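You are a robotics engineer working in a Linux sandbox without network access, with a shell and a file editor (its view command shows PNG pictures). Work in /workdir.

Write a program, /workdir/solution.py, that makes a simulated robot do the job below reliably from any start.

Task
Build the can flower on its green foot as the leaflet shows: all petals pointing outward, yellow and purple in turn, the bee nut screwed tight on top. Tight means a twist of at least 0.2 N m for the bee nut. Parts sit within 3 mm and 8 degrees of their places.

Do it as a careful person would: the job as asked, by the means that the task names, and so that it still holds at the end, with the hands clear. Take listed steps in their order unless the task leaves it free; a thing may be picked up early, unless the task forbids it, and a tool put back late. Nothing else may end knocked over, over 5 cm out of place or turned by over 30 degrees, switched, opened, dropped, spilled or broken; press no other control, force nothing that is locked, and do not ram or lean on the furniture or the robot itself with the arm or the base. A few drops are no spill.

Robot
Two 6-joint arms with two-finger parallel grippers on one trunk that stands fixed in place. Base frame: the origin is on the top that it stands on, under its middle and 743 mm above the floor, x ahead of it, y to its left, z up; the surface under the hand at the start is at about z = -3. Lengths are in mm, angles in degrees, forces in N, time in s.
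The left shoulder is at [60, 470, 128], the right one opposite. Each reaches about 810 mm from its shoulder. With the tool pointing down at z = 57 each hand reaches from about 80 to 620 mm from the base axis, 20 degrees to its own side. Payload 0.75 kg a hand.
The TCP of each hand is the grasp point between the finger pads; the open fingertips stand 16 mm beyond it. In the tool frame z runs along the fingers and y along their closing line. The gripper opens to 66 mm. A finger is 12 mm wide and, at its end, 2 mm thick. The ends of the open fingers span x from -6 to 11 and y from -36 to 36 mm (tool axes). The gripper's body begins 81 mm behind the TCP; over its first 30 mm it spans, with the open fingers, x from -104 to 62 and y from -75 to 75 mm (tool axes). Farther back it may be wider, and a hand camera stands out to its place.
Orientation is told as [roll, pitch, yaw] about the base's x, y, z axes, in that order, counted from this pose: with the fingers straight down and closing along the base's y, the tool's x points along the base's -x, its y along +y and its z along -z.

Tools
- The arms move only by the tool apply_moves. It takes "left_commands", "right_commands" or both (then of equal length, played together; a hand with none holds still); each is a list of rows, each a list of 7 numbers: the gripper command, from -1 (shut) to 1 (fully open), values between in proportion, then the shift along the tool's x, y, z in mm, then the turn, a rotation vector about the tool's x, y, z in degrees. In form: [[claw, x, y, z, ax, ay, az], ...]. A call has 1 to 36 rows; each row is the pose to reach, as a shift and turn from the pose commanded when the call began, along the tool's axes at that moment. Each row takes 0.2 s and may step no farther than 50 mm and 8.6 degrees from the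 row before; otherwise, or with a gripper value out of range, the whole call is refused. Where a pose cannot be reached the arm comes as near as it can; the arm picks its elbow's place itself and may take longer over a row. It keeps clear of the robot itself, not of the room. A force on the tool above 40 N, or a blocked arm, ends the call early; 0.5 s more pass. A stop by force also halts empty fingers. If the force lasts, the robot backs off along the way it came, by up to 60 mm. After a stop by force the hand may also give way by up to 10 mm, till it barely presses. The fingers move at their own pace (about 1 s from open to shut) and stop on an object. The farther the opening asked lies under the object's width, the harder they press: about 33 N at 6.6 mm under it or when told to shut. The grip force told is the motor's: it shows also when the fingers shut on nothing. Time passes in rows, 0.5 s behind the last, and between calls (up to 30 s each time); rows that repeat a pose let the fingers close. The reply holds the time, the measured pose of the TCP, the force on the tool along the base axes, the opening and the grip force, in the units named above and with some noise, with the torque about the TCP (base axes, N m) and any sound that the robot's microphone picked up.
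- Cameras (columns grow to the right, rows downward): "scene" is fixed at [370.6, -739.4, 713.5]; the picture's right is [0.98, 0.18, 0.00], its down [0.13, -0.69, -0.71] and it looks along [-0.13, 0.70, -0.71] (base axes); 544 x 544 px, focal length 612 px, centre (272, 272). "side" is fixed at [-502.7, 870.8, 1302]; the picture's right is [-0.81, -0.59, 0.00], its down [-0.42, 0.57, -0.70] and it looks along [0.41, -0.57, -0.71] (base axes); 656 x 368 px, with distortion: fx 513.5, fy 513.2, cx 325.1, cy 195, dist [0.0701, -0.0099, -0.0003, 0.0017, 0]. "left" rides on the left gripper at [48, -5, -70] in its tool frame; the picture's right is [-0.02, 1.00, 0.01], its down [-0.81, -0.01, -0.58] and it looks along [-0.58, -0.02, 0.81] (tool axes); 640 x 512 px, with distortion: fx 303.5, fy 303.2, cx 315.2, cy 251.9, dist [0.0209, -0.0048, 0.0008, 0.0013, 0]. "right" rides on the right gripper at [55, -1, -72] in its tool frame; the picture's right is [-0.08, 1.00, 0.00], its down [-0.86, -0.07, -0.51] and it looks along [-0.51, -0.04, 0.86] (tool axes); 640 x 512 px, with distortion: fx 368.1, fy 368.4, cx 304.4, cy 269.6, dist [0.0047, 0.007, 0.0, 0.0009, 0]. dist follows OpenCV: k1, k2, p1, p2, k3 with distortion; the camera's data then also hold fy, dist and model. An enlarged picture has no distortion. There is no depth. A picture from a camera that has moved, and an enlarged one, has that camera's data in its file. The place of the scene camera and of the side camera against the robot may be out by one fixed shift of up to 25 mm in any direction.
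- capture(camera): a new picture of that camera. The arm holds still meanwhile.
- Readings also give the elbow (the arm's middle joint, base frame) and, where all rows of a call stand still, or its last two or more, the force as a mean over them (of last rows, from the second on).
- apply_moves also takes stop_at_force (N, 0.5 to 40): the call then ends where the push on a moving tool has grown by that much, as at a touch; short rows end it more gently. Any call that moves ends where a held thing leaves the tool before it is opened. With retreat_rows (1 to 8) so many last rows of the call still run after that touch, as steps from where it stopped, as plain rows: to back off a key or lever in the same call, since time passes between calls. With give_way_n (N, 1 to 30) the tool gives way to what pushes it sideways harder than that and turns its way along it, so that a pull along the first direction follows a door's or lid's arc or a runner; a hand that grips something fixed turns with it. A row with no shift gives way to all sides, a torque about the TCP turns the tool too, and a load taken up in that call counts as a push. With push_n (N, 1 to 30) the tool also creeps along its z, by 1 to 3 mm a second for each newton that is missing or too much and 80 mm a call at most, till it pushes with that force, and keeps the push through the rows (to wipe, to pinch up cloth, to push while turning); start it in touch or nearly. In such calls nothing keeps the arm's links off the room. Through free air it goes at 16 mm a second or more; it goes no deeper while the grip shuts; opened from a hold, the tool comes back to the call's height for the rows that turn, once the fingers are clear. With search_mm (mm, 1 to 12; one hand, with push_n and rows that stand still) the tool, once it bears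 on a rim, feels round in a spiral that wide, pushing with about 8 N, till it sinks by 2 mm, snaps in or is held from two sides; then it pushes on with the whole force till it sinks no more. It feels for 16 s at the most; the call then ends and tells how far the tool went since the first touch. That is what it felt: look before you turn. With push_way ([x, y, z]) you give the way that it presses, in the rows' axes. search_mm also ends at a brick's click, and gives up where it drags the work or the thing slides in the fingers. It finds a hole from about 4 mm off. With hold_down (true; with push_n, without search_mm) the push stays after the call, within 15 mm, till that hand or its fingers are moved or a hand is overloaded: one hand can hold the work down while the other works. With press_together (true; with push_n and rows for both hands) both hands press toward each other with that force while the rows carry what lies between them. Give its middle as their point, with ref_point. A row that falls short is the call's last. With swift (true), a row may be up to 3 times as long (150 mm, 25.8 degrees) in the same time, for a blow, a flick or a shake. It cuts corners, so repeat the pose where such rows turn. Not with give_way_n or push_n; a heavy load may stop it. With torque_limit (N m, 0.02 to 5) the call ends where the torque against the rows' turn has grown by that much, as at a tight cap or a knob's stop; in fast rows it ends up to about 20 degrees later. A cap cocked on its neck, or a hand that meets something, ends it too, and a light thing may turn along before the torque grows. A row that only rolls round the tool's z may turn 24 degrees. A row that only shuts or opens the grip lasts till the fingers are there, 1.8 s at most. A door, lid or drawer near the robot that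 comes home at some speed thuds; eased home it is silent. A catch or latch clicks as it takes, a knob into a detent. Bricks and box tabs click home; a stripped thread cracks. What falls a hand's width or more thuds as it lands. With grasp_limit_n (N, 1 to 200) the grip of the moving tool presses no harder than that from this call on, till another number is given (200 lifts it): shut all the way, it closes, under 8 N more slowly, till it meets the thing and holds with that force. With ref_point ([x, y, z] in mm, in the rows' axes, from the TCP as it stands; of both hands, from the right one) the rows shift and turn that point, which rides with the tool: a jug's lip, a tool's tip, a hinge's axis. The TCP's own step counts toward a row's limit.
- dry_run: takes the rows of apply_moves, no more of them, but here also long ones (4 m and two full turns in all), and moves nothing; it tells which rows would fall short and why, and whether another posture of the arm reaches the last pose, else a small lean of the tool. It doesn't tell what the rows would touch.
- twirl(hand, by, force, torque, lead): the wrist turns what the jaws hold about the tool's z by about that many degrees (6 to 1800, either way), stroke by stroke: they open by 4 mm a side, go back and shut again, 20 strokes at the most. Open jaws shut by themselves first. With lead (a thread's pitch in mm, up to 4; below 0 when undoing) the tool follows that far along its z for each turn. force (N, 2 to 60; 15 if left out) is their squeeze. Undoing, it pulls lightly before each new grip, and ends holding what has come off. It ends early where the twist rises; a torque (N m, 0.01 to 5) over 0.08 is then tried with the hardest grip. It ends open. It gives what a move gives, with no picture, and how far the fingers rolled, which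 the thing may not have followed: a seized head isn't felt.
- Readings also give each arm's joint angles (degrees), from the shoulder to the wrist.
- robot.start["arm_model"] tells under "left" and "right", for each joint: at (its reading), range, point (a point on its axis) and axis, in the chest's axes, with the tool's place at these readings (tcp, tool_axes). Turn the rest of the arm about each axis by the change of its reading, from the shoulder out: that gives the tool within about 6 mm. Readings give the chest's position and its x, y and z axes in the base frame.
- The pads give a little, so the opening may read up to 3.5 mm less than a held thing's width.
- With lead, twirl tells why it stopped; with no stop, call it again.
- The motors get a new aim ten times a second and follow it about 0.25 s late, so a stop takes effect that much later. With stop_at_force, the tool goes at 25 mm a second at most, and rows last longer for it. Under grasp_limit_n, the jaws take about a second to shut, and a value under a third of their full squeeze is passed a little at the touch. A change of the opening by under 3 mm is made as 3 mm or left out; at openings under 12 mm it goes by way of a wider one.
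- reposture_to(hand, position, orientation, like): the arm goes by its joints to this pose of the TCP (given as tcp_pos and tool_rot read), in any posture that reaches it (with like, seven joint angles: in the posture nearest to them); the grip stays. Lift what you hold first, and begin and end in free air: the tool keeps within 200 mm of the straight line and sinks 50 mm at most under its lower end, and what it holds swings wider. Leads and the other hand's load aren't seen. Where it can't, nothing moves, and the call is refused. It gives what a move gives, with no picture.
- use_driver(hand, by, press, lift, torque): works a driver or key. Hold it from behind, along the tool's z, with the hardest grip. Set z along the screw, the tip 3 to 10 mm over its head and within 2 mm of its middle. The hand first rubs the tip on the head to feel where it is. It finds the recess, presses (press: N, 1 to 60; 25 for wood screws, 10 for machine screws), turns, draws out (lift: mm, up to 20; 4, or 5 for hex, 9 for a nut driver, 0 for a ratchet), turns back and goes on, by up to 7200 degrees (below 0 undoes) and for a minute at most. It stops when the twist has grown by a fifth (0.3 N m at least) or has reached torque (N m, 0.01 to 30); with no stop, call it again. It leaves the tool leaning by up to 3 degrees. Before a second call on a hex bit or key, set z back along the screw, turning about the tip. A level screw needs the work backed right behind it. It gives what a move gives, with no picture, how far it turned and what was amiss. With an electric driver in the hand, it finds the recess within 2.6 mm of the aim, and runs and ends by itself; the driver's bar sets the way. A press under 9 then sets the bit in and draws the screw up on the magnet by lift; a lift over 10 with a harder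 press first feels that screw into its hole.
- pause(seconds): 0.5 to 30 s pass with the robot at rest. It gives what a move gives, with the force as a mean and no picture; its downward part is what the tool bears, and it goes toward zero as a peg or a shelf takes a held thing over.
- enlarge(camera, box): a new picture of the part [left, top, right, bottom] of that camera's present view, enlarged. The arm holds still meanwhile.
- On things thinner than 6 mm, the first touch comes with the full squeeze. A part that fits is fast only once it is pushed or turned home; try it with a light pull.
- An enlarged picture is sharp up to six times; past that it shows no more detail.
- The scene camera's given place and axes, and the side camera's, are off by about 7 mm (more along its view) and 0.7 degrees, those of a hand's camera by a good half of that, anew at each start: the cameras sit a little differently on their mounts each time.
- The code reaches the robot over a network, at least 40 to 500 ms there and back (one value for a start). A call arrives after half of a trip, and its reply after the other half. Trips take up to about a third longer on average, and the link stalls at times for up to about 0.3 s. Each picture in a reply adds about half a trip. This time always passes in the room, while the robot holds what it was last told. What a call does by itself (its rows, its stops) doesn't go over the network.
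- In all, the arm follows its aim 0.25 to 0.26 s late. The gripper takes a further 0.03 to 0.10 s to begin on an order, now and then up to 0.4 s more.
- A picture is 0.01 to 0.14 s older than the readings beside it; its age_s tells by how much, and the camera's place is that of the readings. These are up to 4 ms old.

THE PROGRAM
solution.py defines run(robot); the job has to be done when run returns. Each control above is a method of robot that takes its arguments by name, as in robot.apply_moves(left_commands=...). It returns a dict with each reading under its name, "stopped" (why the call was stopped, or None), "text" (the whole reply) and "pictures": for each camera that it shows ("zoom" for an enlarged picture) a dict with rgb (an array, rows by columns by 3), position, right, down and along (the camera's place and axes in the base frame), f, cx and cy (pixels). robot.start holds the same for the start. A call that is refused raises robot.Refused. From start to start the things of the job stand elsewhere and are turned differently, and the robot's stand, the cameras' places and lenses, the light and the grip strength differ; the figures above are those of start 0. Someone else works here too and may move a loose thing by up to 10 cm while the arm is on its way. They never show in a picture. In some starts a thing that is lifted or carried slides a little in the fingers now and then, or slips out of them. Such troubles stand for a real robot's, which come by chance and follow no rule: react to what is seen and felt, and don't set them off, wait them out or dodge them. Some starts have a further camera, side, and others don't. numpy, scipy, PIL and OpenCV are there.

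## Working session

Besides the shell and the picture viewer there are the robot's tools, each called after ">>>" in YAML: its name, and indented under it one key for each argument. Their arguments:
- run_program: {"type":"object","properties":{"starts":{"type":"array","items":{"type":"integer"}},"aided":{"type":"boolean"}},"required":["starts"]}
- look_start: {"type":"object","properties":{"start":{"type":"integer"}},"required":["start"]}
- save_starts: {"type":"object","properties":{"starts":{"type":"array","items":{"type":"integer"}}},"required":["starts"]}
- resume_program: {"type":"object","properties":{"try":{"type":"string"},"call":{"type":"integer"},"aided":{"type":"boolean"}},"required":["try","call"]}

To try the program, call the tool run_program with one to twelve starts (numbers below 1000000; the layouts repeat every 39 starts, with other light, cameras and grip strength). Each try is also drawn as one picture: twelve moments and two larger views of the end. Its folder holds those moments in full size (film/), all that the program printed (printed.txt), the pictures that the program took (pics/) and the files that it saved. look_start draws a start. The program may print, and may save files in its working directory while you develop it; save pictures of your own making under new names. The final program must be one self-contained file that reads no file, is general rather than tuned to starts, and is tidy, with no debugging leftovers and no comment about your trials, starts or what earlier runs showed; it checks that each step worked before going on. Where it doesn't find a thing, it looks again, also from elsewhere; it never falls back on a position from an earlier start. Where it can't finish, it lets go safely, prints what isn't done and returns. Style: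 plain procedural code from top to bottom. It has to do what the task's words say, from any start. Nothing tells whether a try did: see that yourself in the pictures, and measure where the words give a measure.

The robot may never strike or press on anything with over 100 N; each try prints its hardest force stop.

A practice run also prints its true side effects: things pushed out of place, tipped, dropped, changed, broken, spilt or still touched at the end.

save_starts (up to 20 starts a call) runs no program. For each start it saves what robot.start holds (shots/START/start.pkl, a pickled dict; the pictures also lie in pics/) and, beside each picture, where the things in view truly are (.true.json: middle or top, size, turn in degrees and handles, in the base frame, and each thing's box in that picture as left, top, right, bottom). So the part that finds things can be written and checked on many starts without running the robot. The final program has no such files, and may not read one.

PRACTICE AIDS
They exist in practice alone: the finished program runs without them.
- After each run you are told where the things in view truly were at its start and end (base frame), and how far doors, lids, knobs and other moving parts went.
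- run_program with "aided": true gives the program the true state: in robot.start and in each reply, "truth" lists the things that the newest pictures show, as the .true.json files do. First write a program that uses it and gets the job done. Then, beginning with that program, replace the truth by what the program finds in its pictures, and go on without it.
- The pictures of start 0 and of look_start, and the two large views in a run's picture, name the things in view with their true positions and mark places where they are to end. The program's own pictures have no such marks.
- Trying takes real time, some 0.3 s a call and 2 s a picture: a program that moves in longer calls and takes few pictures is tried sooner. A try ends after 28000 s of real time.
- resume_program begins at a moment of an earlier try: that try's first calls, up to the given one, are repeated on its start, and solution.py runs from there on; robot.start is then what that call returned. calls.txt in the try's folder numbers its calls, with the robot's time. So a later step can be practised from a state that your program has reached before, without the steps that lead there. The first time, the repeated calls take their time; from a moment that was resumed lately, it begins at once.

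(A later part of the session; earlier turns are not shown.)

View /workdir/view/a.png

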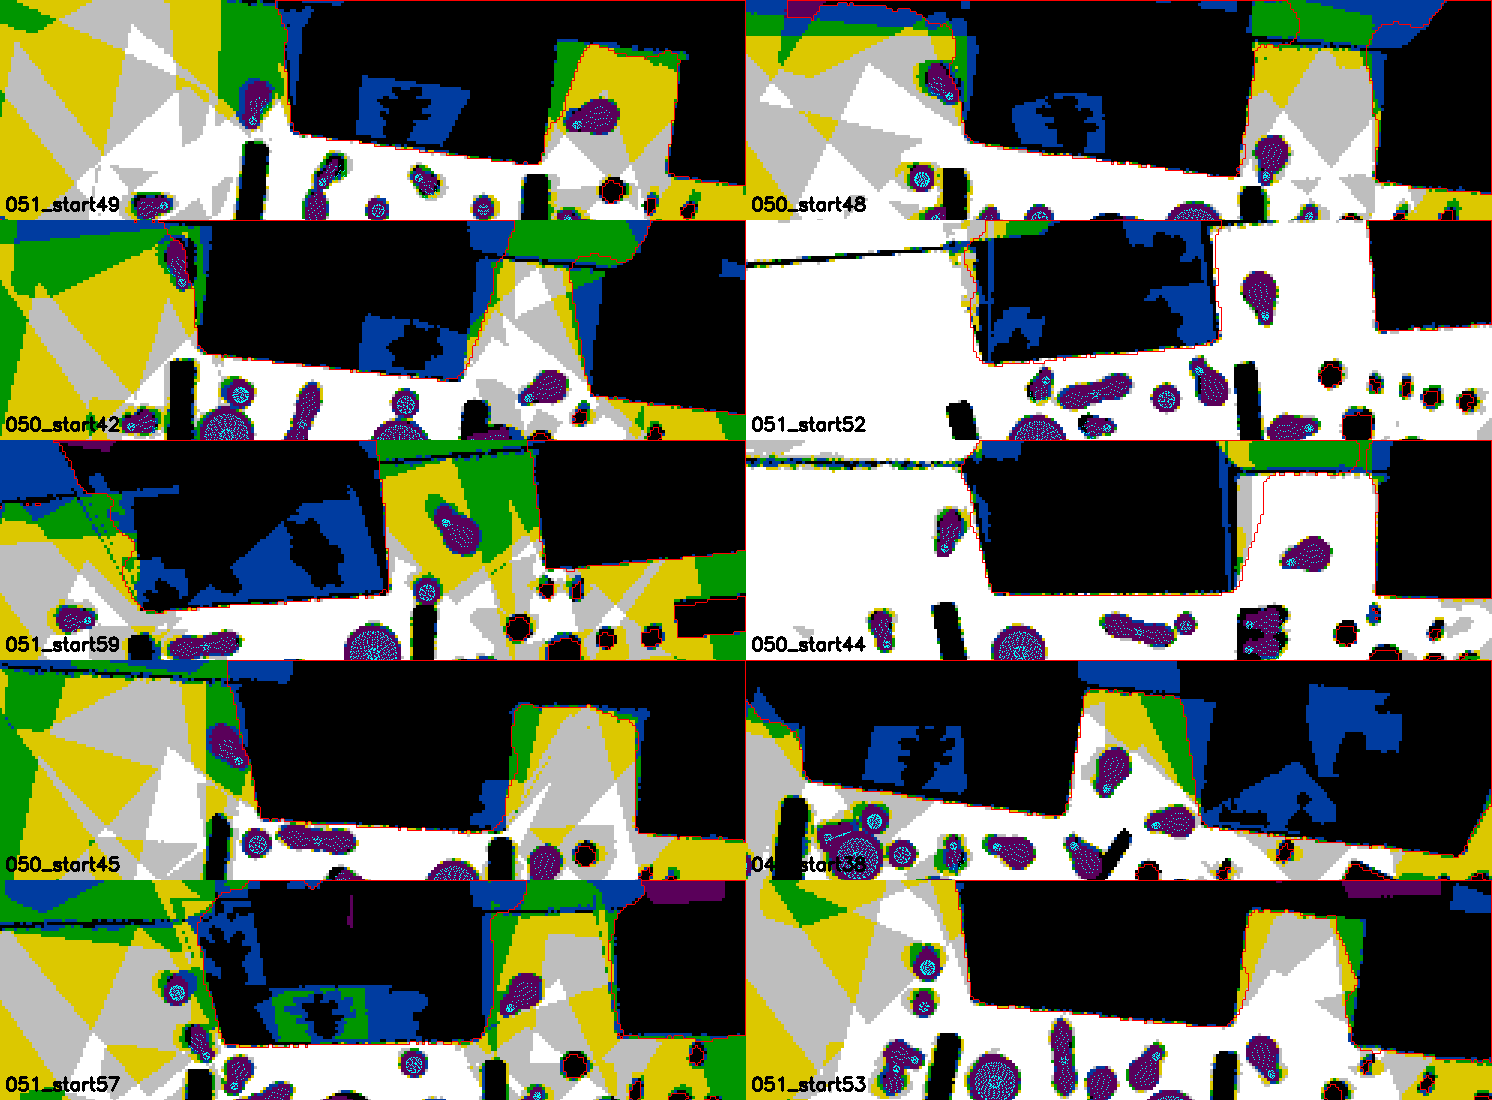

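```bash
cd /workdir; wc -l src/*.py; cat src/00_head.py src/55_map.py
```

```text
   107 src/00_head.py
   267 src/10_arm.py
   151 src/20_shapes.py
   156 src/30_space.py
   153 src/40_pictures.py
   250 src/50_fitting.py
    63 src/55_map.py
   282 src/60_survey.py
   277 src/65_looking.py
   331 src/70_planning.py
   305 src/80_handling.py
   175 src/85_nut.py
   174 src/90_job.py
  2691 total
"""Builds the can flower with two arms and their hand cameras.

Lengths are in mm and angles in degrees. Poses are 4 x 4 matrices, in the base frame unless told otherwise.
"""
import itertools

import cv2
import numpy as np
from numpy.linalg import inv, norm
from scipy.optimize import linear_sum_assignment
from scipy.spatial import ConvexHull, cKDTree
from scipy.spatial.transform import Rotation

HANDS = ("left", "right")
UP = np.array([0.0, 0.0, 1.0])

LINK = {}    # the robot and its latest readings
ARMS = {}    # for each hand: its command, friction and calibration
WORLD = {}   # what has been seen on the table
SHAPES = {}  # the models of the parts, at their present size


class Setback(Exception):
    """A step did not work; it may be tried again."""


def attempt(action, *arguments, **options):
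    """Takes a step, and tells of a setback in it. Pictures that make no sense count as one."""
    try:
        action(*arguments, **options)
    except (Setback, ValueError, IndexError, cv2.error) as setback:
        print(f"Setback: {setback}.")


# ---------------------------------------------------------------- geometry

def rot(vector):
    return Rotation.from_rotvec(np.radians(vector)).as_matrix()


def rot_vector(matrix):
    return np.degrees(Rotation.from_matrix(matrix).as_rotvec())


def frame(matrix=None, place=(0, 0, 0)):
    pose = np.eye(4)
    if matrix is not None:
        pose[:3, :3] = matrix
    pose[:3, 3] = place
    return pose


def shift(x=0.0, y=0.0, z=0.0):
    return frame(None, (x, y, z))


def turn(axis, angle):
    """A turn about "x", "y" or "z"."""
    i, j = {"x": (1, 2), "y": (2, 0), "z": (0, 1)}[axis]
    pose = np.eye(4)
    pose[i, i] = pose[j, j] = np.cos(np.radians(angle))
    pose[j, i] = np.sin(np.radians(angle))
    pose[i, j] = -pose[j, i]
    return pose


def nudge(six):
    return frame(rot(six[3:6]), six[:3])


def six_of(pose):
    return np.r_[pose[:3, 3], rot_vector(pose[:3, :3])]


def moved(pose, points):
    return np.asarray(points) @ pose[:3, :3].T + pose[:3, 3]


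def unit(vector):
    return vector / (norm(vector, axis=-1, keepdims=True) + 1e-12)


def wrap(angle, period=360.0):
    return (angle + period / 2) % period - period / 2


def bearing(vector):
    return np.degrees(np.arctan2(vector[1], vector[0]))


def angle_between(a, b):
    return np.degrees(np.arctan2(norm(np.cross(a, b)), np.dot(a, b)))


def aligned(pose, axis):
    """The pose turned the shortest way about its origin till its z runs along the axis."""
    swing = unit(np.cross(pose[:3, 2], axis)) * angle_between(pose[:3, 2], axis)
    return frame(rot(swing) @ pose[:3, :3], pose[:3, 3])


def straight(start, end, step=12.0, swing=6.0):
    """Poses along the straight way from start (left out) to end."""
    way, twist = end[:3, 3] - start[:3, 3], rot_vector(start[:3, :3].T @ end[:3, :3])
    count = max(1, int(np.ceil(max(norm(way) / step, norm(twist) / swing))))
    return [frame(start[:3, :3] @ rot(twist * t), start[:3, 3] + way * t) for t in np.arange(1, count + 1) / count]


# ---------------------------------------------------------------- a map of what else stands on the table

CELL = 5.0
GRID = np.stack(np.meshgrid(np.arange(-30, 760, CELL), np.arange(-640, 820, CELL), indexing="ij"), -1)
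LEVELS = (0, 7, 13, 20, 28, 38, 50, 65)
RACK_HEIGHT, CLUTTER_HEIGHT, BOARD_HEIGHT, BOARD_SLOPE = 13, 80.0, 285.0, 1.9


def rack_mask(picture):
    """The pixels of the low wooden racks."""
    mask = np.zeros(picture["rgb"].shape[:2], np.uint8)
    for patch in patches(colour_mask(picture, "wood"), 400):
        outline = outline_of(patch)
        width, length = sorted(cv2.minAreaRect(np.float32(on_level(picture, outline, RACK_HEIGHT)[:, :2]))[1])
        if width < 45 and length > 2.2 * width + 10:
            cv2.fillConvexPoly(mask, outline.astype(np.int32), 1)
    return grown(mask, 6)


def on_grid(picture, mask, level):
    """Which cells of the map, at this height, a mask of the picture covers."""
    points = np.dstack([GRID, np.full(GRID.shape[:2], WORLD["table"] + level)])
    spots = pixels(picture, moved(inv(camera_of(picture)), points))
    cells = inside(picture, spots)
    cells[cells] = values_at(mask, spots[cells])
    return cells


def map_table(pictures):
    """Maps how high things may stand: no higher than where a wide picture looks through to the table."""
    heights = np.full(GRID.shape[:2], CLUTTER_HEIGHT)
    views, hidden = np.zeros((2, *heights.shape))
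    for picture in pictures:
        bare, racks = grown(table_mask(picture), 2), rack_mask(picture)
        parts, fingers = grown(parts_mask(picture, WORLD["parts"]), 9), grown(finger_mask(picture), 8)
        views += on_grid(picture, ~parts & ~fingers, 0)
        hidden += on_grid(picture, ~parts & ~fingers & ~bare, 0)
        for level in LEVELS:
            clear = on_grid(picture, (bare | parts | racks & (level >= RACK_HEIGHT)) & ~fingers, level)
            heights[clear & (heights > level)] = level
    solid = grown(~grown(hidden <= 0.7 * views, 1), 1)
    heights[solid] = np.maximum(heights[solid], RACK_HEIGHT)
    off_plate = np.min([norm(GRID, axis=2) - 50] + [np.abs(GRID - ARMS[hand]["shoulder"][:2]).max(2) - 105
                                                    for hand in HANDS], axis=0)
    heights[(off_plate < 0) | (off_plate < 28) & (heights > RACK_HEIGHT)] = RACK_HEIGHT
    boards = grown(~grown(~grown(hidden > 0.45 * views, 2), 9), 7) & (GRID[..., 0] > 430)
    for board in patches(boards, 1):
        if GRID[board][:, 0].max() > 660:
            front = cv2.erode(np.where(board, GRID[..., 0], 1e3).min(0, keepdims=True), np.ones((1, 11)))
            heights[board] = np.minimum(BOARD_SLOPE * (GRID[..., 0] - front) + 20, BOARD_HEIGHT)[board]
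    WORLD.update(heights=heights, fixed=np.vstack([robot_cloud(), height_cloud(heights)]))


def height_cloud(heights):
    """Points on the tops and the walls of what is mapped."""
    rims = cv2.erode(heights, np.ones((3, 3)))
    clouds = [np.c_[GRID[heights > 0], heights[heights > 0]]]
    for level in np.arange(5, BOARD_HEIGHT, 7):
        walls = (rims < level) & (level < heights)
        clouds.append(np.c_[GRID[walls], np.full(walls.sum(), level)])
    return np.vstack(clouds) + UP * WORLD["table"]
```

```bash
cd /workdir; cat src/70_planning.py
```

```text
# ---------------------------------------------------------------- choosing grasps, and places to take a new grasp

# For each kind: the width at which it is gripped, and the height of the fingertips on it.
GRIPS = {"bead": (18, 14), "leaves": (15.9, 4.5), "large disc": (20, 14.5), "spacer": (20, 5.5), "dome": (28, 3.6),
         "small disc": (20, 14.5), "bee": (26, 4.5), "large petal": (11.8, 3.5), "small petal": (11.8, 3.5),
         "foot": (5.8, 62)}
# Leans of the tool from a part's axis, each with how far the fingertips' lower corner stays short of that axis.
LEANS = ((0, 5.1), (8, 4.6), (16, 3.8), (25, 3.0), (35, 2.2), (45, 1.5), (42, 3.3), (54, 1.9), (65, 0.4), (78, -1.7))
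PLAY = 8.0
REGRASP_COST = 7.0


def grip_width(kind):
    return GRIPS[kind][0] * WORLD["scale"]


def grasp_of(azimuth, lean, short):
    """The tool's pose in a part's frame, with the fingertips' lower corners beside its origin."""
    side = -1 if lean < 0 else 1
    corner = FINGERTIP - [side * finger_section(0)[0], 0, 0]
    return turn("z", azimuth) @ shift(side * short) @ turn("y", 180 + lean) @ shift(*-corner)


def knob_height(kind, grasp):
    """How low the fingertips can take a petal's knob and still be clear of its blade and of the disc."""
    rim = [[x * half, side * (gap / 2 + setback), -back] for back in (0, 3, 7, 12, 20) for side in (-1, 1)
           for half, setback, thickness in [finger_section(back)] for x in np.linspace(-1, 1, 7)
           for gap in (grip_width(kind), grip_width(kind) + PLAY + 2 * thickness)]
    x, y, z = moved(grasp, FINGERTIP + rim).T
    return max(3.3, (1.8 + 0.25 * x - z)[(x > 0) & (np.abs(y) < 2.5 + 0.5 * x)].max(initial=0))


def petal_grasps(kind, azimuth, lean, short):
    """Grasps of a petal, with their costs: by its knob, by its tab, and by the faces of its blade."""
    grasp, grasps = grasp_of(azimuth, lean, short), []
    height = knob_height(kind, grasp)
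    contact = height + max(short, 0) * np.tan(np.radians(abs(lean)))
    if contact < 8.2 * WORLD["scale"]:
        over_blade = min(24 * np.sin(np.radians(azimuth)) ** 4, 3)
        cost = (lean / 32) ** 2 + 0.35 * (contact - 3.3) ** 2 + over_blade + 4 * (abs(lean) > 40)
        grasps.append((shift(z=height + np.clip((7 - contact) / 2.5, 0, 1.2)) @ grasp, cost))
    if azimuth % 180 == 90 and abs(lean) < 60:
        by_tab = grasp_of(azimuth, lean, min(short, 90 / max(abs(lean), 1) - 1))
        grasps.append((turn("x", 180) @ shift(z=1.6) @ by_tab, 2.0))
    if azimuth % 180 == 0 and abs(lean) < 40:
        widest = BLADE_ROOT @ shift(0.6 * BLADE_LENGTH[kind])
        grasps += [(widest @ turn("x", edge) @ grasp, 2.5 + (lean / 32) ** 2) for edge in (-90, 90)]
    return grasps


def by_blade(grasp):
    return norm(moved(grasp, FINGERTIP)[:2]) > 20


def grasps_for(kind):
    """The grasps of a kind of part, and how awkward each is."""
    grasps, scale = [], WORLD["scale"]
    for azimuth, (lean, short) in itertools.product(range(0, 360, 15), [*LEANS, *np.multiply(LEANS[1:], [-1, 1])]):
        grasp, cost = grasp_of(azimuth, lean, short), (lean / 32) ** 2
        if "petal" in kind:
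            grasps += petal_grasps(kind, azimuth, lean, short)
        elif (40 if kind == "foot" else 0) <= abs(lean) < 60 and (kind != "leaves" or abs(wrap(azimuth, 180)) <= 30):
            grasps.append((shift(z=GRIPS[kind][1] * scale) @ grasp, cost))
            if kind in ("dome", "leaves") and abs(lean) > 30:
                grasps.append((shift(z=7) @ turn("x", 180) @ grasp, 2.0))
    if "side" in SHAPES[kind]["rests"]:
        waist = shift(z=SHAPES[kind]["corners"][0][:, 2].max() / 2)
        grasps += [(waist @ turn("z", azimuth) @ turn("y", angle) @ shift(*3 * UP - FINGERTIP), 2.0)
                   for azimuth, angle in itertools.product(range(0, 360, 15), (-90, -72, -54, 54, 72, 90))]
    return np.array([grasp for grasp, _ in grasps]), np.array([cost for _, cost in grasps])


def tool_ways(place, grasps):
    """The tool poses that are passed on the way to and from a place, for each grasp."""
    tools = place["pose"] @ grasps
    ways = [shift(z=rise) @ tools for rise in place["rises"]]
    return ways + [ways[0] @ shift(z=-25)]


def reach_costs(place, grasps):
    """For each hand and grasp, how hard it is to reach a place; endless where it cannot be done."""
    costs = np.full((len(HANDS), len(grasps)), np.inf)
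    fitting = (place["pose"] @ grasps)[:, 2, 2] < (-0.995 if place.get("upright") else -0.15)
    if "taker" in place:
        tips = grasps[:, :3, :3] @ FINGERTIP + grasps[:, :3, 3]
        fitting &= (tips[:, 0] > 20) & (grasps[:, 0, 2] < 0.2) | (tips[:, 2] < 0)
    for hand in place.get("hands", HANDS) if fitting.any() else ():
        joints = np.array([joints_for(hand, tools) for tools in tool_ways(place, grasps[fitting])])
        room = np.where(np.ptp(joints, axis=0).max(1) < 70, joint_room(joints).min(0), 0)
        costs[HANDS.index(hand), fitting] = np.where(room > 3, place["cost"] + np.maximum(16 - room, 0) / 8, np.inf)
        if "slot" in place:
            costs[HANDS.index(hand)] += 3 * behind_rod(hand, shift(z=26) @ place["pose"], grasps)
    return costs


def behind_rod(hand, pose, grasps):
    """With which grasps the rod stands between the hand's camera and a part in this pose."""
    local = inv(foot()["pose"]) @ pose
    return behind((local @ grasps @ ARMS[hand]["mount"])[:, :3, 3], local[:3, 3], SHAPES["foot"]["planes"][1], 4.0)


def with_crowding(costs, place, grasps, gap, tree, least=0.6):
    """The costs of the grasps at a place, raised by how close to things they bring the arm."""
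    rooms = np.where(np.isfinite(costs), 2.0, 0.0)
    for room, hand in zip(rooms, HANDS):
        for tools in tool_ways(place, grasps):
            if (room > least).any():
                room[room > least] = np.minimum(room[room > least], ease(hand, tools[room > least], gap, tree))
    return costs + np.where(rooms > least, 4 * np.maximum(1.6 - rooms, 0) ** 2, np.inf)


def free_spots(part, tree):
    """Some roomy spots on the table, apart from each other and not far from the part and the foot."""
    cells = GRID[::4, ::4].reshape(-1, 2)
    cells = cells[(cells[:, 0] > 90) & (cells[:, 0] < 480) & (np.abs(cells[:, 1]) < 600)]
    room = cKDTree(tree.data[:, :2], balanced_tree=False).query(cells)[0] - SHAPES[part["kind"]]["radius"]
    detour = norm(cells - part["pose"][:2, 3], axis=1) + norm(cells - foot()["pose"][:2, 3], axis=1)
    spots = []
    for i in np.argsort(detour / 25 - np.minimum(room, 35)):
        if room[i] > 8 and len(spots) < 7 and all(norm(cells[i] - spot) > 100 for spot in spots):
            spots.append(cells[i])
    return spots


def table_places(part, tree):
    """The poses in which a part may be put down for a new grasp. An upright small petal easily falls over."""
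    shape = SHAPES[part["kind"]]
    rests = [rest for name, rest in shape["rests"].items()
             if name != "on its tab" and rest[2, 2] > part["pose"][2, 2] - 0.6]
    places = []
    for spot, rest, yaw in itertools.product(free_spots(part, tree), rests, range(0, 360, 30)):
        pose = turn("z", yaw) @ rest
        pose = shift(*spot - moved(pose, shape["middle"])[:2], WORLD["table"]) @ pose
        places.append(dict(pose=pose, rises=(0.0, 20.0), cost=4.0 * (part["kind"] == "small petal" and rest[2, 2] > 0.5)))
        if part["pose"][2, 2] < -0.5 and abs(rest[2, 2]) < 0.5:
            places.append(dict(pose=pose, rises=(6.5, 20.0), cost=1.0))
    return places


def cheapest_chain(start, goals, stops, own):
    """The cheapest way from the start to a goal, by way of three stops at most.

    Gives its cost, the first grasp, and the places after the start, the goals being numbered before the stops.
    """
    values, choices = [goals.min(0)], [goals.argmin(0)]
    onward = []
    for _ in range(3 if len(stops) else 0):
        leaving = stops + own + values[-1]
        arriving = stops + leaving.min(1, keepdims=True) + REGRASP_COST
        onward.append(leaving.argmin(1))
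        values.append(arriving.min(0))
        choices.append(arriving.argmin(0))
    totals = start + np.array(values)
    level, first = np.unravel_index(totals.argmin(), totals.shape)
    chain, grasp = [], first
    for step in range(level, 0, -1):
        chain.append(len(goals) + choices[step][grasp])
        grasp = onward[step - 1][choices[step][grasp]]
    return totals.min(), first, chain + [choices[0][grasp]]


def start_costs(part, grasps, own, added=()):
    """For each hand and grasp, how hard it is to have the part so now. The last grasp is the present one."""
    if part["state"] == "held":
        costs = np.full((len(HANDS), len(grasps)), np.inf)
        costs[[ARMS[hand]["load"] is part for hand in HANDS], -1] = 0
        return costs
    place = dict(pose=part["pose"], rises=(max(0.3 - lowest_point(part), 0), 16.0), cost=0.0)
    costs = reach_costs(place, grasps) + own + failure_costs(part, place, grasps)
    least = max(0.6 - 0.04 * part["setbacks"], 0.1)
    return with_crowding(costs, place, grasps, grip_width(part["kind"]) + PLAY, obstacles(part, added), least)


def failure_costs(part, place, grasps):
    """Makes tool poses dearer that are like those with which something went wrong."""
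    costs, tools = np.zeros((len(HANDS), len(grasps))), place["pose"] @ grasps
    for hand, failed in part["failed"]:
        alike = np.einsum("kij,ij->k", tools[:, :3, :3], failed[:3, :3]) > 2.75
        costs[HANDS.index(hand)] += 2.5 * alike * (norm(tools[:, :3, 3] - failed[:3, 3], axis=1) < 16)
    return costs


def plan(part, goals, regrasp=True):
    """The next move toward one of the goals: its cost, hand, grasp and place; None if there is no way."""
    grasps, own = grasps_for(part["kind"])
    grasps, own = np.concatenate([grasps, [part.get("grasp", grasps[0])]]), np.r_[own, np.inf]
    tree, gap = obstacles(part), grip_width(part["kind"]) + PLAY
    start = start_costs(part, grasps, own).ravel()
    places, costs, checked, total = [], [], set(), np.inf
    for more in (lambda: goals, lambda: table_places(part, tree))[:1 + regrasp]:
        if total > start.min() + REGRASP_COST + 1 or not places:
            places += more()
            costs += [reach_costs(place, grasps) + failure_costs(part, place, grasps) for place in places[len(costs):]]
        while goals:
            table = np.reshape(costs, (len(costs), -1))
            total, first, chain = cheapest_chain(start, table[:len(goals)], table[len(goals):], np.tile(own, 2))
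            if total == np.inf or checked.issuperset(chain):
                break
            for i in set(chain) - checked:
                costs[i] = with_crowding(costs[i], places[i], grasps, gap, tree, 0.1 if part["state"] == "held" else 0.6)
                checked.add(i)
    if total == np.inf:
        return None
    return dict(cost=total, hand=HANDS[first // len(grasps)], grasp=grasps[first % len(grasps)],
                place=places[chain[0]], steps=len(chain))


def rough_move(part):
    """A grasp from any side at which the open fingers pass a part, as a last resort to get it out of a corner."""
    kind, pose = part["kind"], part["pose"]
    point = middle_of(part) if "side" in SHAPES[kind]["rests"] else moved(pose, UP * (GRIPS[kind][1] + 1.5))
    tools = np.array([shift(*point + UP * rise) @ turn("z", azimuth) @ turn("x", skew) @ grasp_of(0, way * lean, short)
                      for rise, azimuth, skew, way, (lean, short)
                      in itertools.product((-2.5, 0.5), range(0, 360, 15), (0, -16, 16, -32, 32), (-1, 1), LEANS[::2])])
    tools = tools[ease(HANDS[0], tools, grip_width(kind) + PLAY, cKDTree(part_cloud(part))) > 0.8]
    costs = start_costs(part, inv(pose) @ tools, 6 * (tools[:, :3, 1] @ pose[:3, 2]) ** 2)
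    if not np.isfinite(costs).any():
        return None
    hand, best = np.unravel_index(costs.argmin(), costs.shape)
    return dict(cost=costs.min(), hand=HANDS[hand], grasp=inv(pose) @ tools[best], place={}, steps=0)


# ---------------------------------------------------------------- the flower, as it stands and as it is to be

SEAT_HEIGHT, PLATE_HEIGHT = 18.4, 10.0
SLOT_RADIUS = {"large disc": 34.0, "small disc": 28.0}
LONGEST_SLIDE = 36.0


def foot():
    return parts_that_are("built", kind="foot")[0]


def disc_for(petal):
    return next(part for part in parts_that_are("built") if PETAL_OF.get(part["kind"]) == petal["kind"])


def stacked():
    """The parts on the rod, from the lowest up."""
    return sorted((part for part in parts_that_are("built") if part["kind"] in STACK), key=lambda part: part["level"])


def anchor():
    """The part by which the flower is best located: its highest disc, or its foot."""
    return ([foot()] + [part for part in stacked() if part["kind"] in PETAL_OF])[-1]


def rod_top():
    return moved(foot()["pose"], UP * SHAPES["foot"]["height"])


def seat_height(level):
    return SEAT_HEIGHT * WORLD["scale"] + sum(SHAPES[kind]["height"] for kind in STACK[:level])


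def disc_yaw(kind):
    """How a disc is to be turned: two large petals lie over the leaves, and the small petals between the large."""
    guide, offset = ("leaves", 0) if kind == "large disc" else ("large disc", 30)
    return bearing(parts_that_are("built", kind=guide)[0]["pose"][:3, 0]) + offset


def rod_goals(level):
    """The poses in which a part may sit on the rod."""
    kind, seat = STACK[level], foot()["pose"][:3, 3] + UP * seat_height(level)
    yaws = disc_yaw(kind) + np.arange(0, 360, 60) if kind in PETAL_OF else np.arange(0, 360, 15)
    top = rod_top()[2] - seat[2]
    rises = np.linspace(np.clip(top - 90, 0, LONGEST_SLIDE) + 10 * (kind == "leaves"), top + 8, 3)
    hands = turning_hands(rod_top(), 12) if kind == "bee" else HANDS
    return [dict(pose=shift(*seat) @ turn("z", yaw), rises=rises, cost=0.0, level=level, upright=kind == "bee", hands=hands)
            for yaw in yaws]


def slot_pose(disc, number):
    return disc["pose"] @ turn("z", 60 * number) @ shift(*WORLD["scale"] * np.r_[SLOT_RADIUS[disc["kind"]], 0, PLATE_HEIGHT])


def slot_goals(petal):
    """The empty slots that may take a petal, its own being the cheapest. The large petals' colours take turns."""
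    planted = parts_that_are("built", kind=petal["kind"])
    numbers = set(range(6)) - {earlier["slot"] for earlier in planted}
    for earlier in planted if petal["kind"] == "large petal" else ():
        numbers = {number for number in numbers if (number - earlier["slot"]) % 2 == (petal["colour"] != earlier["colour"])}
    return [dict(pose=slot_pose(disc_for(petal), number), rises=(1.0, 18.0), cost=2.5 * (number != petal["slot"]), slot=number)
            for number in sorted(numbers)]


def meeting_places(petal):
    """Poses in the air in which one hand may offer a petal, for the other to take it by its knob and plant it."""
    grasps, own = grasps_for(petal["kind"])
    grasps, tree, gap = grasps[own < 0.3], obstacles(petal), grip_width(petal["kind"]) + PLAY
    planting = np.min([with_crowding(reach_costs(goal, grasps), goal, grasps, gap, tree) for goal in slot_goals(petal)], 0)
    spots = [np.array([x, y, WORLD["table"] + 80]) for x in (150, 260, 370) for y in range(-220, 221, 110)]
    places = []
    for spot, taker, (tilt, aside), spin in itertools.product(spots, HANDS, ((40, 0), (68, -40), (68, 40)), range(0, 360, 30)):
        pose = shift(*spot) @ turn("z", bearing(ARMS[taker]["shoulder"] - spot) + aside) @ turn("y", tilt) @ turn("z", spin)
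        if norm((spot - rod_top())[:2]) > 150 and tree.query(part_cloud(dict(petal, pose=pose))[::20])[0].min() > 20:
            place = dict(pose=pose, rises=(0.0, 16.0), cost=2.0, hands=[taker])
            cost = np.sort(with_crowding(reach_costs(place, grasps) + planting, place, grasps, gap, tree, 1.5), None)[3]
            places += [dict(place, cost=cost, hands=[other(taker)], taker=taker)] if cost < np.inf else []
    return places


def share_out_slots(petals):
    """Gives each of these loose petals an empty slot, so that all are easy to plant, and notes how hard that is."""
    kind, tree, ends = petals[0]["kind"], obstacles(), {}
    grasps, own = grasps_for(kind)
    table = np.full((len(petals), 6), 1000.0)
    for row, petal in zip(table, petals):
        start = np.minimum(start_costs(petal, grasps, own), 100)
        for goal in slot_goals(petal):
            if goal["slot"] not in ends:
                costs = reach_costs(dict(goal, cost=0.0), grasps)
                ends[goal["slot"]] = with_crowding(costs, goal, grasps, grip_width(kind) + PLAY, tree)
            row[goal["slot"]] = min((start + ends[goal["slot"]]).min() - start.min(), 2 * REGRASP_COST)
    for i, number in zip(*linear_sum_assignment(table)):
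        petals[i].update(slot=number, effort=table[i, number])


def flower_to_come(level):
    """Points on all that may stand out from the rod once it is filled up to this level."""
    clouds = []
    for below, kind in enumerate(STACK[:level]):
        pose = shift(*foot()["pose"][:3, 3] + UP * seat_height(below))
        for yaw in range(0, 180, 20) if kind == "leaves" else [0]:
            clouds.append(part_cloud(dict(kind=kind, pose=pose @ turn("z", yaw))))
        if kind in PETAL_OF:
            clouds += [part_cloud(dict(kind=PETAL_OF[kind], pose=slot_pose(dict(kind=kind, pose=pose), number / 3)))
                       for number in range(18)]
    return clouds
```

```bash
cd /workdir; cat src/80_handling.py
```

```text
# ---------------------------------------------------------------- taking parts, and putting them in their places

def lose(part):
    part["state"] = "lost"
    raise Setback(f"the {part['kind']} is not where it was")


def reach_for(hand, goal, depth):
    """Brings the open fingers down round a part, which stands in between them by this depth."""
    above = poised(hand, goal, FINGERTIP, 4.0)
    travel(hand, joints_for(hand, above @ shift(z=-depth - 18)), rest=0)
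    for back, across in ((depth, 1.5), (0, 0.8)):
        glide(hand, above @ shift(z=-back), step=6)
        settle(hand, above @ shift(z=-back), FINGERTIP, across)
    aim = 0.0
    for tolerance in (0.9, 1.0, 1.1, 1.2, 1.3, 1.5, 1.8, 2.2):
        short = dip(hand, shift(z=aim) @ goal, FINGERTIP) + aim
        if abs(short) < tolerance:
            return
        aim = np.clip(0.7 * aim - 0.4 * short, -2, 2)
    glide(hand, above @ shift(z=-depth - 18), step=6)
    raise Setback("the fingers do not get down round the part")


def take_hold(hand, part, grasp, play=PLAY):
    ARMS[hand]["gap"] = grip_width(part["kind"]) + play
    reach_for(hand, part["pose"] @ grasp, 22 if part["kind"] == "bee" else 9)
    part["grasp"] = inv(part["pose"]) @ tool_pose(hand)
    part["grasp"] = part["grasp"] @ shift(y=moved(inv(part["grasp"]), moved(grasp, FINGERTIP))[1])
    set_gap(hand, 0)


def has_slipped(hand):
    part = ARMS[hand]["load"]
    return not by_blade(part["grasp"]) and finger_gap(hand) < max(3.0, grip_width(part["kind"]) - 7)


def pick(hand, part, grasp):
    """Takes a loose part, if the grasp still suits it after a last look, lifts it, and sees how it is held."""
    kind, planned, cost = part["kind"], dict(part), start_costs(part, grasp[None], 0)[HANDS.index(hand), 0]
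    ARMS[hand]["gap"] = max(LOOKING_GAP, grip_width(kind) + 2 * PLAY)
    if not go_and_look(hand, part["pose"] @ grasp, part):
        lose(part)
    if not same_part(part, planned, 8) or start_costs(part, grasp[None], 0)[HANDS.index(hand), 0] > cost + 3:
        return
    take_hold(hand, part, grasp)
    part["state"], ARMS[hand]["load"] = "held", part
    part.pop("seat", None)
    glide(hand, shift(z=20) @ tool_pose(hand), step=6)
    if has_slipped(hand) or not look_in_hand(hand):
        raise Setback(f"the {kind} is not held well")


def draw_back(hand, part, distance=25):
    """Opens the fingers a little and draws them back from a part."""
    tool, ARMS[hand]["load"] = tool_pose(hand), None
    set_gap(hand, grip_width(part["kind"]) + PLAY)
    attempt(glide, hand, tool @ shift(z=-distance), step=7, rest=0, free=False)


def let_go(hand, part, state):
    """Leaves a part where it is. Tells the tool's pose at that."""
    tool = tool_pose(hand)
    part.update(state=state, pose=tool @ inv(part.pop("grasp")))
    draw_back(hand, part)
    return tool


def hand_over(hand, petal, place):
    """Holds a petal up by its blade or its tab, and lets the other hand take it by its knob."""
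    kind, taker = petal["kind"], place["taker"]
    travel(hand, joints_for(hand, place["pose"] @ petal["grasp"]))
    if not look_in_hand(hand):
        raise Setback(f"the {kind} is not seen in the hand")
    holder, grasp, ARMS[taker]["gap"] = hand, petal["grasp"], LOOKING_GAP
    petal.update(state="loose", pose=tool_pose(hand) @ inv(grasp))
    try:
        for _ in range(2):
            move = plan(petal, [dict(goal, hands=[taker]) for goal in slot_goals(petal)], regrasp=False)
            if not move or not go_and_look(taker, petal["pose"] @ move["grasp"], petal):
                raise Setback(f"the {kind} cannot be handed over there")
        take_hold(taker, petal, move["grasp"], 2 * PLAY)
        if abs(finger_gap(taker) - grip_width(kind)) > 3.5:
            raise Setback(f"the other hand has missed the {kind}")
        holder, grasp = taker, petal["grasp"]
    finally:
        petal.update(state="held", grasp=grasp)
        ARMS[holder]["load"] = petal
        draw_back(other(holder), petal, 45)
    petal["setbacks"] = 0
    look_in_hand(taker)


def put_down(hand, part, place):
    """Sets a part on the table for a new grasp."""
    goal = shift(z=place["rises"][0]) @ place["pose"] @ part["grasp"]
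    travel(hand, joints_for(hand, shift(z=19) @ goal))
    look_in_hand(hand)
    goal = shift(z=place["rises"][0]) @ place["pose"] @ part["grasp"]
    above = poised(hand, goal, FINGERTIP, 8.0)
    glide(hand, above, step=6)
    settle(hand, above, FINGERTIP, 3.0)
    for rise in (2.5, 0.0, -1.5):
        short = dip(hand, shift(z=rise) @ goal, FINGERTIP, free=False)
        if short > 3 or short + rise < 1:
            break
    let_go(hand, part, "loose")
    part["pose"] = shift(z=-lowest_point(part)) @ part["pose"]


def set_aside(hand, tree):
    """Lays what the hand holds on a free spot, if need be just as it hangs in the fingers."""
    part = ARMS[hand]["load"]
    places = table_places(part, tree)
    for spot, yaw in itertools.product(free_spots(part, tree), range(0, 360, 60)):
        pose = turn("z", yaw) @ turn("y", 180) @ inv(part["grasp"])
        lowest = min(moved(pose, SHAPES[part["kind"]]["hull"])[:, 2].min(), -FINGERTIP[2] - 2)
        places.append(dict(pose=shift(*spot, WORLD["table"] - lowest) @ pose, rises=(1.0, 20.0), cost=20.0))
    move = plan(part, places, regrasp=False)
    if not move:
        raise Setback(f"there is no place for the {part['kind']}")
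    put_down(hand, part, move["place"])


def follow_anchor(part):
    """Lets the rest of the flower follow the pose of its foot or of one of its discs."""
    rings = [foot()] + stacked()
    heights = [0.0] + [seat_height(ring["level"]) + ring["rise"] for ring in rings[1:]]
    base = part["pose"][:3, 3] - UP * heights[[ring is part for ring in rings].index(True)]
    for ring, height in zip(rings, heights):
        ring["pose"] = frame(ring["pose"][:3, :3], base + UP * height)
    for petal in parts_that_are("built"):
        if "petal" in petal["kind"]:
            petal["pose"] = slot_pose(disc_for(petal), petal["slot"])


def find_flower(hand):
    """Looks for the flower round the place where it stood."""
    part = anchor()
    kind, known = part["kind"], part["pose"]
    rest = shift(z=-WORLD["table"]) @ known
    for joints in overviews(hand, known[:3, 3]):
        travel(hand, joints)
        wide = take_picture(hand)
        for patch in patches(~grown(~grown(colour_mask(wide, part["colour"]), 6), 6), 1000)[:3]:
            place = on_level(wide, outline_of(patch), rest[2, 3] + 10).mean(0)
            guess = likely_poses(wide, kind, patch, place, turned_rests(kind, [rest]), 1)[0]
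            part["pose"] = guess = twisted_like(kind, guess, known)
            follow_anchor(part)
            found = look_at(hand, part)
            part["pose"] = part["pose"] if found else known
            follow_anchor(part)
            if found:
                return True
    return False


def look_at_flower(hand, near, part, points=None):
    """Measures by its foot or a disc where the flower stands now, and how that disc is turned."""
    before = part["pose"]
    if not go_and_look(hand, near, part, points):
        raise Setback("the flower has been moved" if find_flower(hand) else "the flower is not seen")
    follow_anchor(part)
    if norm(six_of(inv(before) @ part["pose"]) * [1, 1, 1, 0, 0, 0.6]) > 8:
        raise Setback("the flower has been moved")


def look_at_rod(hand, near):
    """Measures where the flower stands now, and then from close by where the tip of its rod is."""
    look_at_flower(hand, near, anchor())
    tip = dict(kind="tip", pose=shift(*rod_top()))
    travel(hand, close_views(hand, near, foot(), circle(4, 0, 12) + rod_top())[0])
    picture = zoom_on(hand, part_cloud(tip), 6.0)
    sighting = fit_pose(picture, "tip", tip["pose"], screens_in(picture, rod_top(), foot()), 3.0, (2.0, 0.1))
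    if sighting["score"] > 0.6:
        top = on_level(picture, pixels(picture, sighting["local"][:3, 3]), rod_top()[2] - WORLD["table"])[0]
        ray = top - camera_of(picture)[:3, 3]
        doubt = np.eye(2) + 5 * np.outer(ray[:2], ray[:2]) / ray[2] ** 2
        foot()["pose"] = shift(*np.linalg.solve(doubt, (top - rod_top())[:2])) @ foot()["pose"]
        follow_anchor(foot())


def approach(hand, part, pose):
    """Carries a part to just over a pose, and sees there how it is held."""
    before = part["grasp"]
    for rise, aside in ((0, 0), (20, 20), (20, -20), (30, 0), (60, 0)):
        view = shift(z=16 + rise) @ pose @ before @ shift(y=aside)
        if not rise or joint_room(joints_for(hand, view)) > 0 and clearances(hand, [view], obstacles())[0] > 3:
            travel(hand, joints_for(hand, view), rest=1)
            if look_in_hand(hand):
                break
    else:
        raise Setback(f"the {part['kind']} is not seen in the hand")
    if norm(six_of(inv(before) @ part["grasp"]) * [1, 1, 1, 0.4, 0.4, 0.4]) > 4:
        raise Setback(f"the {part['kind']} has slid in the fingers")


def hover(hand, part, pose, lead):
    """Poises the held part's leading point over where a pose puts it. After some misses it tries a little aside."""
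    tries = len(part["failed"])
    pose = shift(*circle(1.0 * (tries > 2 and tries % 2), 0, 1, 60 * tries)[0]) @ pose
    point = moved(inv(part["grasp"]), lead)
    above = poised(hand, pose @ part["grasp"], point, 7.0)
    glide(hand, above, step=2.5)
    settle(hand, above, point, 0.5)
    return pose @ part["grasp"], point


def enter(hand, part, pose, lead):
    """Lowers the held part's leading point into the mouth where a pose puts it."""
    mouth, point = hover(hand, part, pose, lead)
    if all(dip(hand, shift(z=-depth) @ mouth, point, free=False) > depth - 3 for depth in (4.5, 6.0)):
        glide(hand, shift(z=14) @ mouth, step=5)
        raise Setback(f"the {part['kind']} did not go in")


def thread(hand, part, place):
    """Slides a part down the rod, as far as the hand can follow it."""
    over_rod = shift(z=place["rises"][-1] - 10) @ place["pose"] @ part["grasp"]
    look_at_rod(hand, over_rod)
    seat = frame(place["pose"][:3, :3], foot()["pose"][:3, 3] + UP * seat_height(place["level"]))
    mouth = frame(seat[:3, :3], rod_top())
    approach(hand, part, mouth)
    enter(hand, part, mouth, np.zeros(3))
    tree, rise = obstacles(), 0.0
    while rise < place["rises"][0] and ease(hand, [shift(z=rise) @ seat @ part["grasp"]], finger_gap(hand) + PLAY, tree)[0] < 0.5:
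        rise += 2
    glide(hand, shift(z=rise) @ seat @ part["grasp"], step=7, free=False)
    part["level"] = place["level"]
    near, part["pose"] = let_go(hand, part, "built"), seat
    confirm(hand, part, near)


def plant(hand, petal, place):
    """Pushes a petal's tab into a slot of its disc."""
    disc = disc_for(petal)
    rim = moved(disc["pose"], circle(SLOT_RADIUS[disc["kind"]] + 6, PLATE_HEIGHT + 1, 18))
    look_at_flower(hand, place["pose"] @ petal["grasp"], disc, np.vstack([rim, moved(place["pose"], circle(6, 1, 10))]))
    tab = SHAPES[petal["kind"]]["hull"][:, 2].min()
    approach(hand, petal, shift(z=-tab) @ aligned(slot_pose(disc, place["slot"]), UP + disc["pose"][:3, 2]))
    look_past_fingers(hand, disc)
    seat = aligned(slot_pose(disc, place["slot"]), UP + disc["pose"][:3, 2])
    enter(hand, petal, shift(z=-tab) @ seat, UP * tab)
    glide(hand, shift(z=-0.7) @ seat @ petal["grasp"], step=3, free=False)
    look_in_hand(hand)
    goal, point = seat @ petal["grasp"], moved(inv(petal["grasp"]), UP * tab)
    for least in (1.0, 2.5):
        if least < miss_of(hand, goal, point)[2] < 6:
            dip(hand, shift(z=-1.5) @ goal, point, free=False)
    miss = miss_of(hand, goal, point)
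    if norm(miss[:2]) > 5 or miss[2] > 3.5:
        glide(hand, shift(z=18) @ tool_pose(hand), step=5)
        raise Setback(f"the {petal['kind']} has missed its slot")
    true_up(hand, disc)
    petal["slot"] = place["slot"]
    near = let_go(hand, petal, "built")
    follow_anchor(disc)
    confirm(hand, petal, near)


def true_up(hand, disc):
    """Turns a disc that has crept round the rod back, by the petal that the hand holds in it."""
    swing, hold = wrap(disc_yaw(disc["kind"]) - bearing(disc["pose"][:3, 0]), 60), inv(disc["pose"]) @ tool_pose(hand)
    count = round(abs(swing) / 8)
    for _ in range(count):
        turned = disc["pose"] @ turn("z", swing / count)
        if roomy(hand, [turned @ hold, turned @ hold @ shift(z=-25)], finger_gap(hand), obstacles()).all():
            glide(hand, turned @ hold, step=1, free=False)
            disc["pose"] = turned


def confirm(hand, part, near):
    """Looks whether a part sits in its place on the flower. If not, it is booked as loose or as lost."""
    seat, ARMS[hand]["gap"] = part["pose"], LOOKING_GAP
    allowed = [4, 2, 7] if "petal" in part["kind"] else [8, 80, 15]
    for joints in close_views(hand, near, part):
        travel(hand, joints)
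        if look_at(hand, part):
            error = six_of(inv(seat) @ part["pose"])
            if np.less([norm(error[:2]), abs(error[2]), norm(error[3:5])], allowed).all():
                part["checked"] = len(parts_that_are("built"))
                return
    part.update(state="lost" if part["pose"] is seat else "loose", seat=seat)
    look_at_flower(hand, over_flower(hand), anchor())
    raise Setback(f"the {part['kind']} is not seen in its place")


def nearer_hand():
    return min(HANDS, key=lambda hand: norm(rod_top() - ARMS[hand]["shoulder"]))


def over_flower(hand):
    """A tool pose from which the camera looks down on the flower."""
    return shift(*rod_top()) @ turn("z", bearing(rod_top() - ARMS[hand]["shoulder"])) @ turn("y", 160) @ turn("z", 150)


def inspect(petals):
    """Looks whether these petals, all of one disc, still sit in their slots."""
    hand = nearer_hand()
    ARMS[hand]["gap"] = FULL_GAP
    look_at_flower(hand, over_flower(hand), anchor(), np.vstack([part_cloud(petal)[::20] for petal in petals]))
    for petal in petals:
        confirm(hand, petal, over_flower(hand))
```

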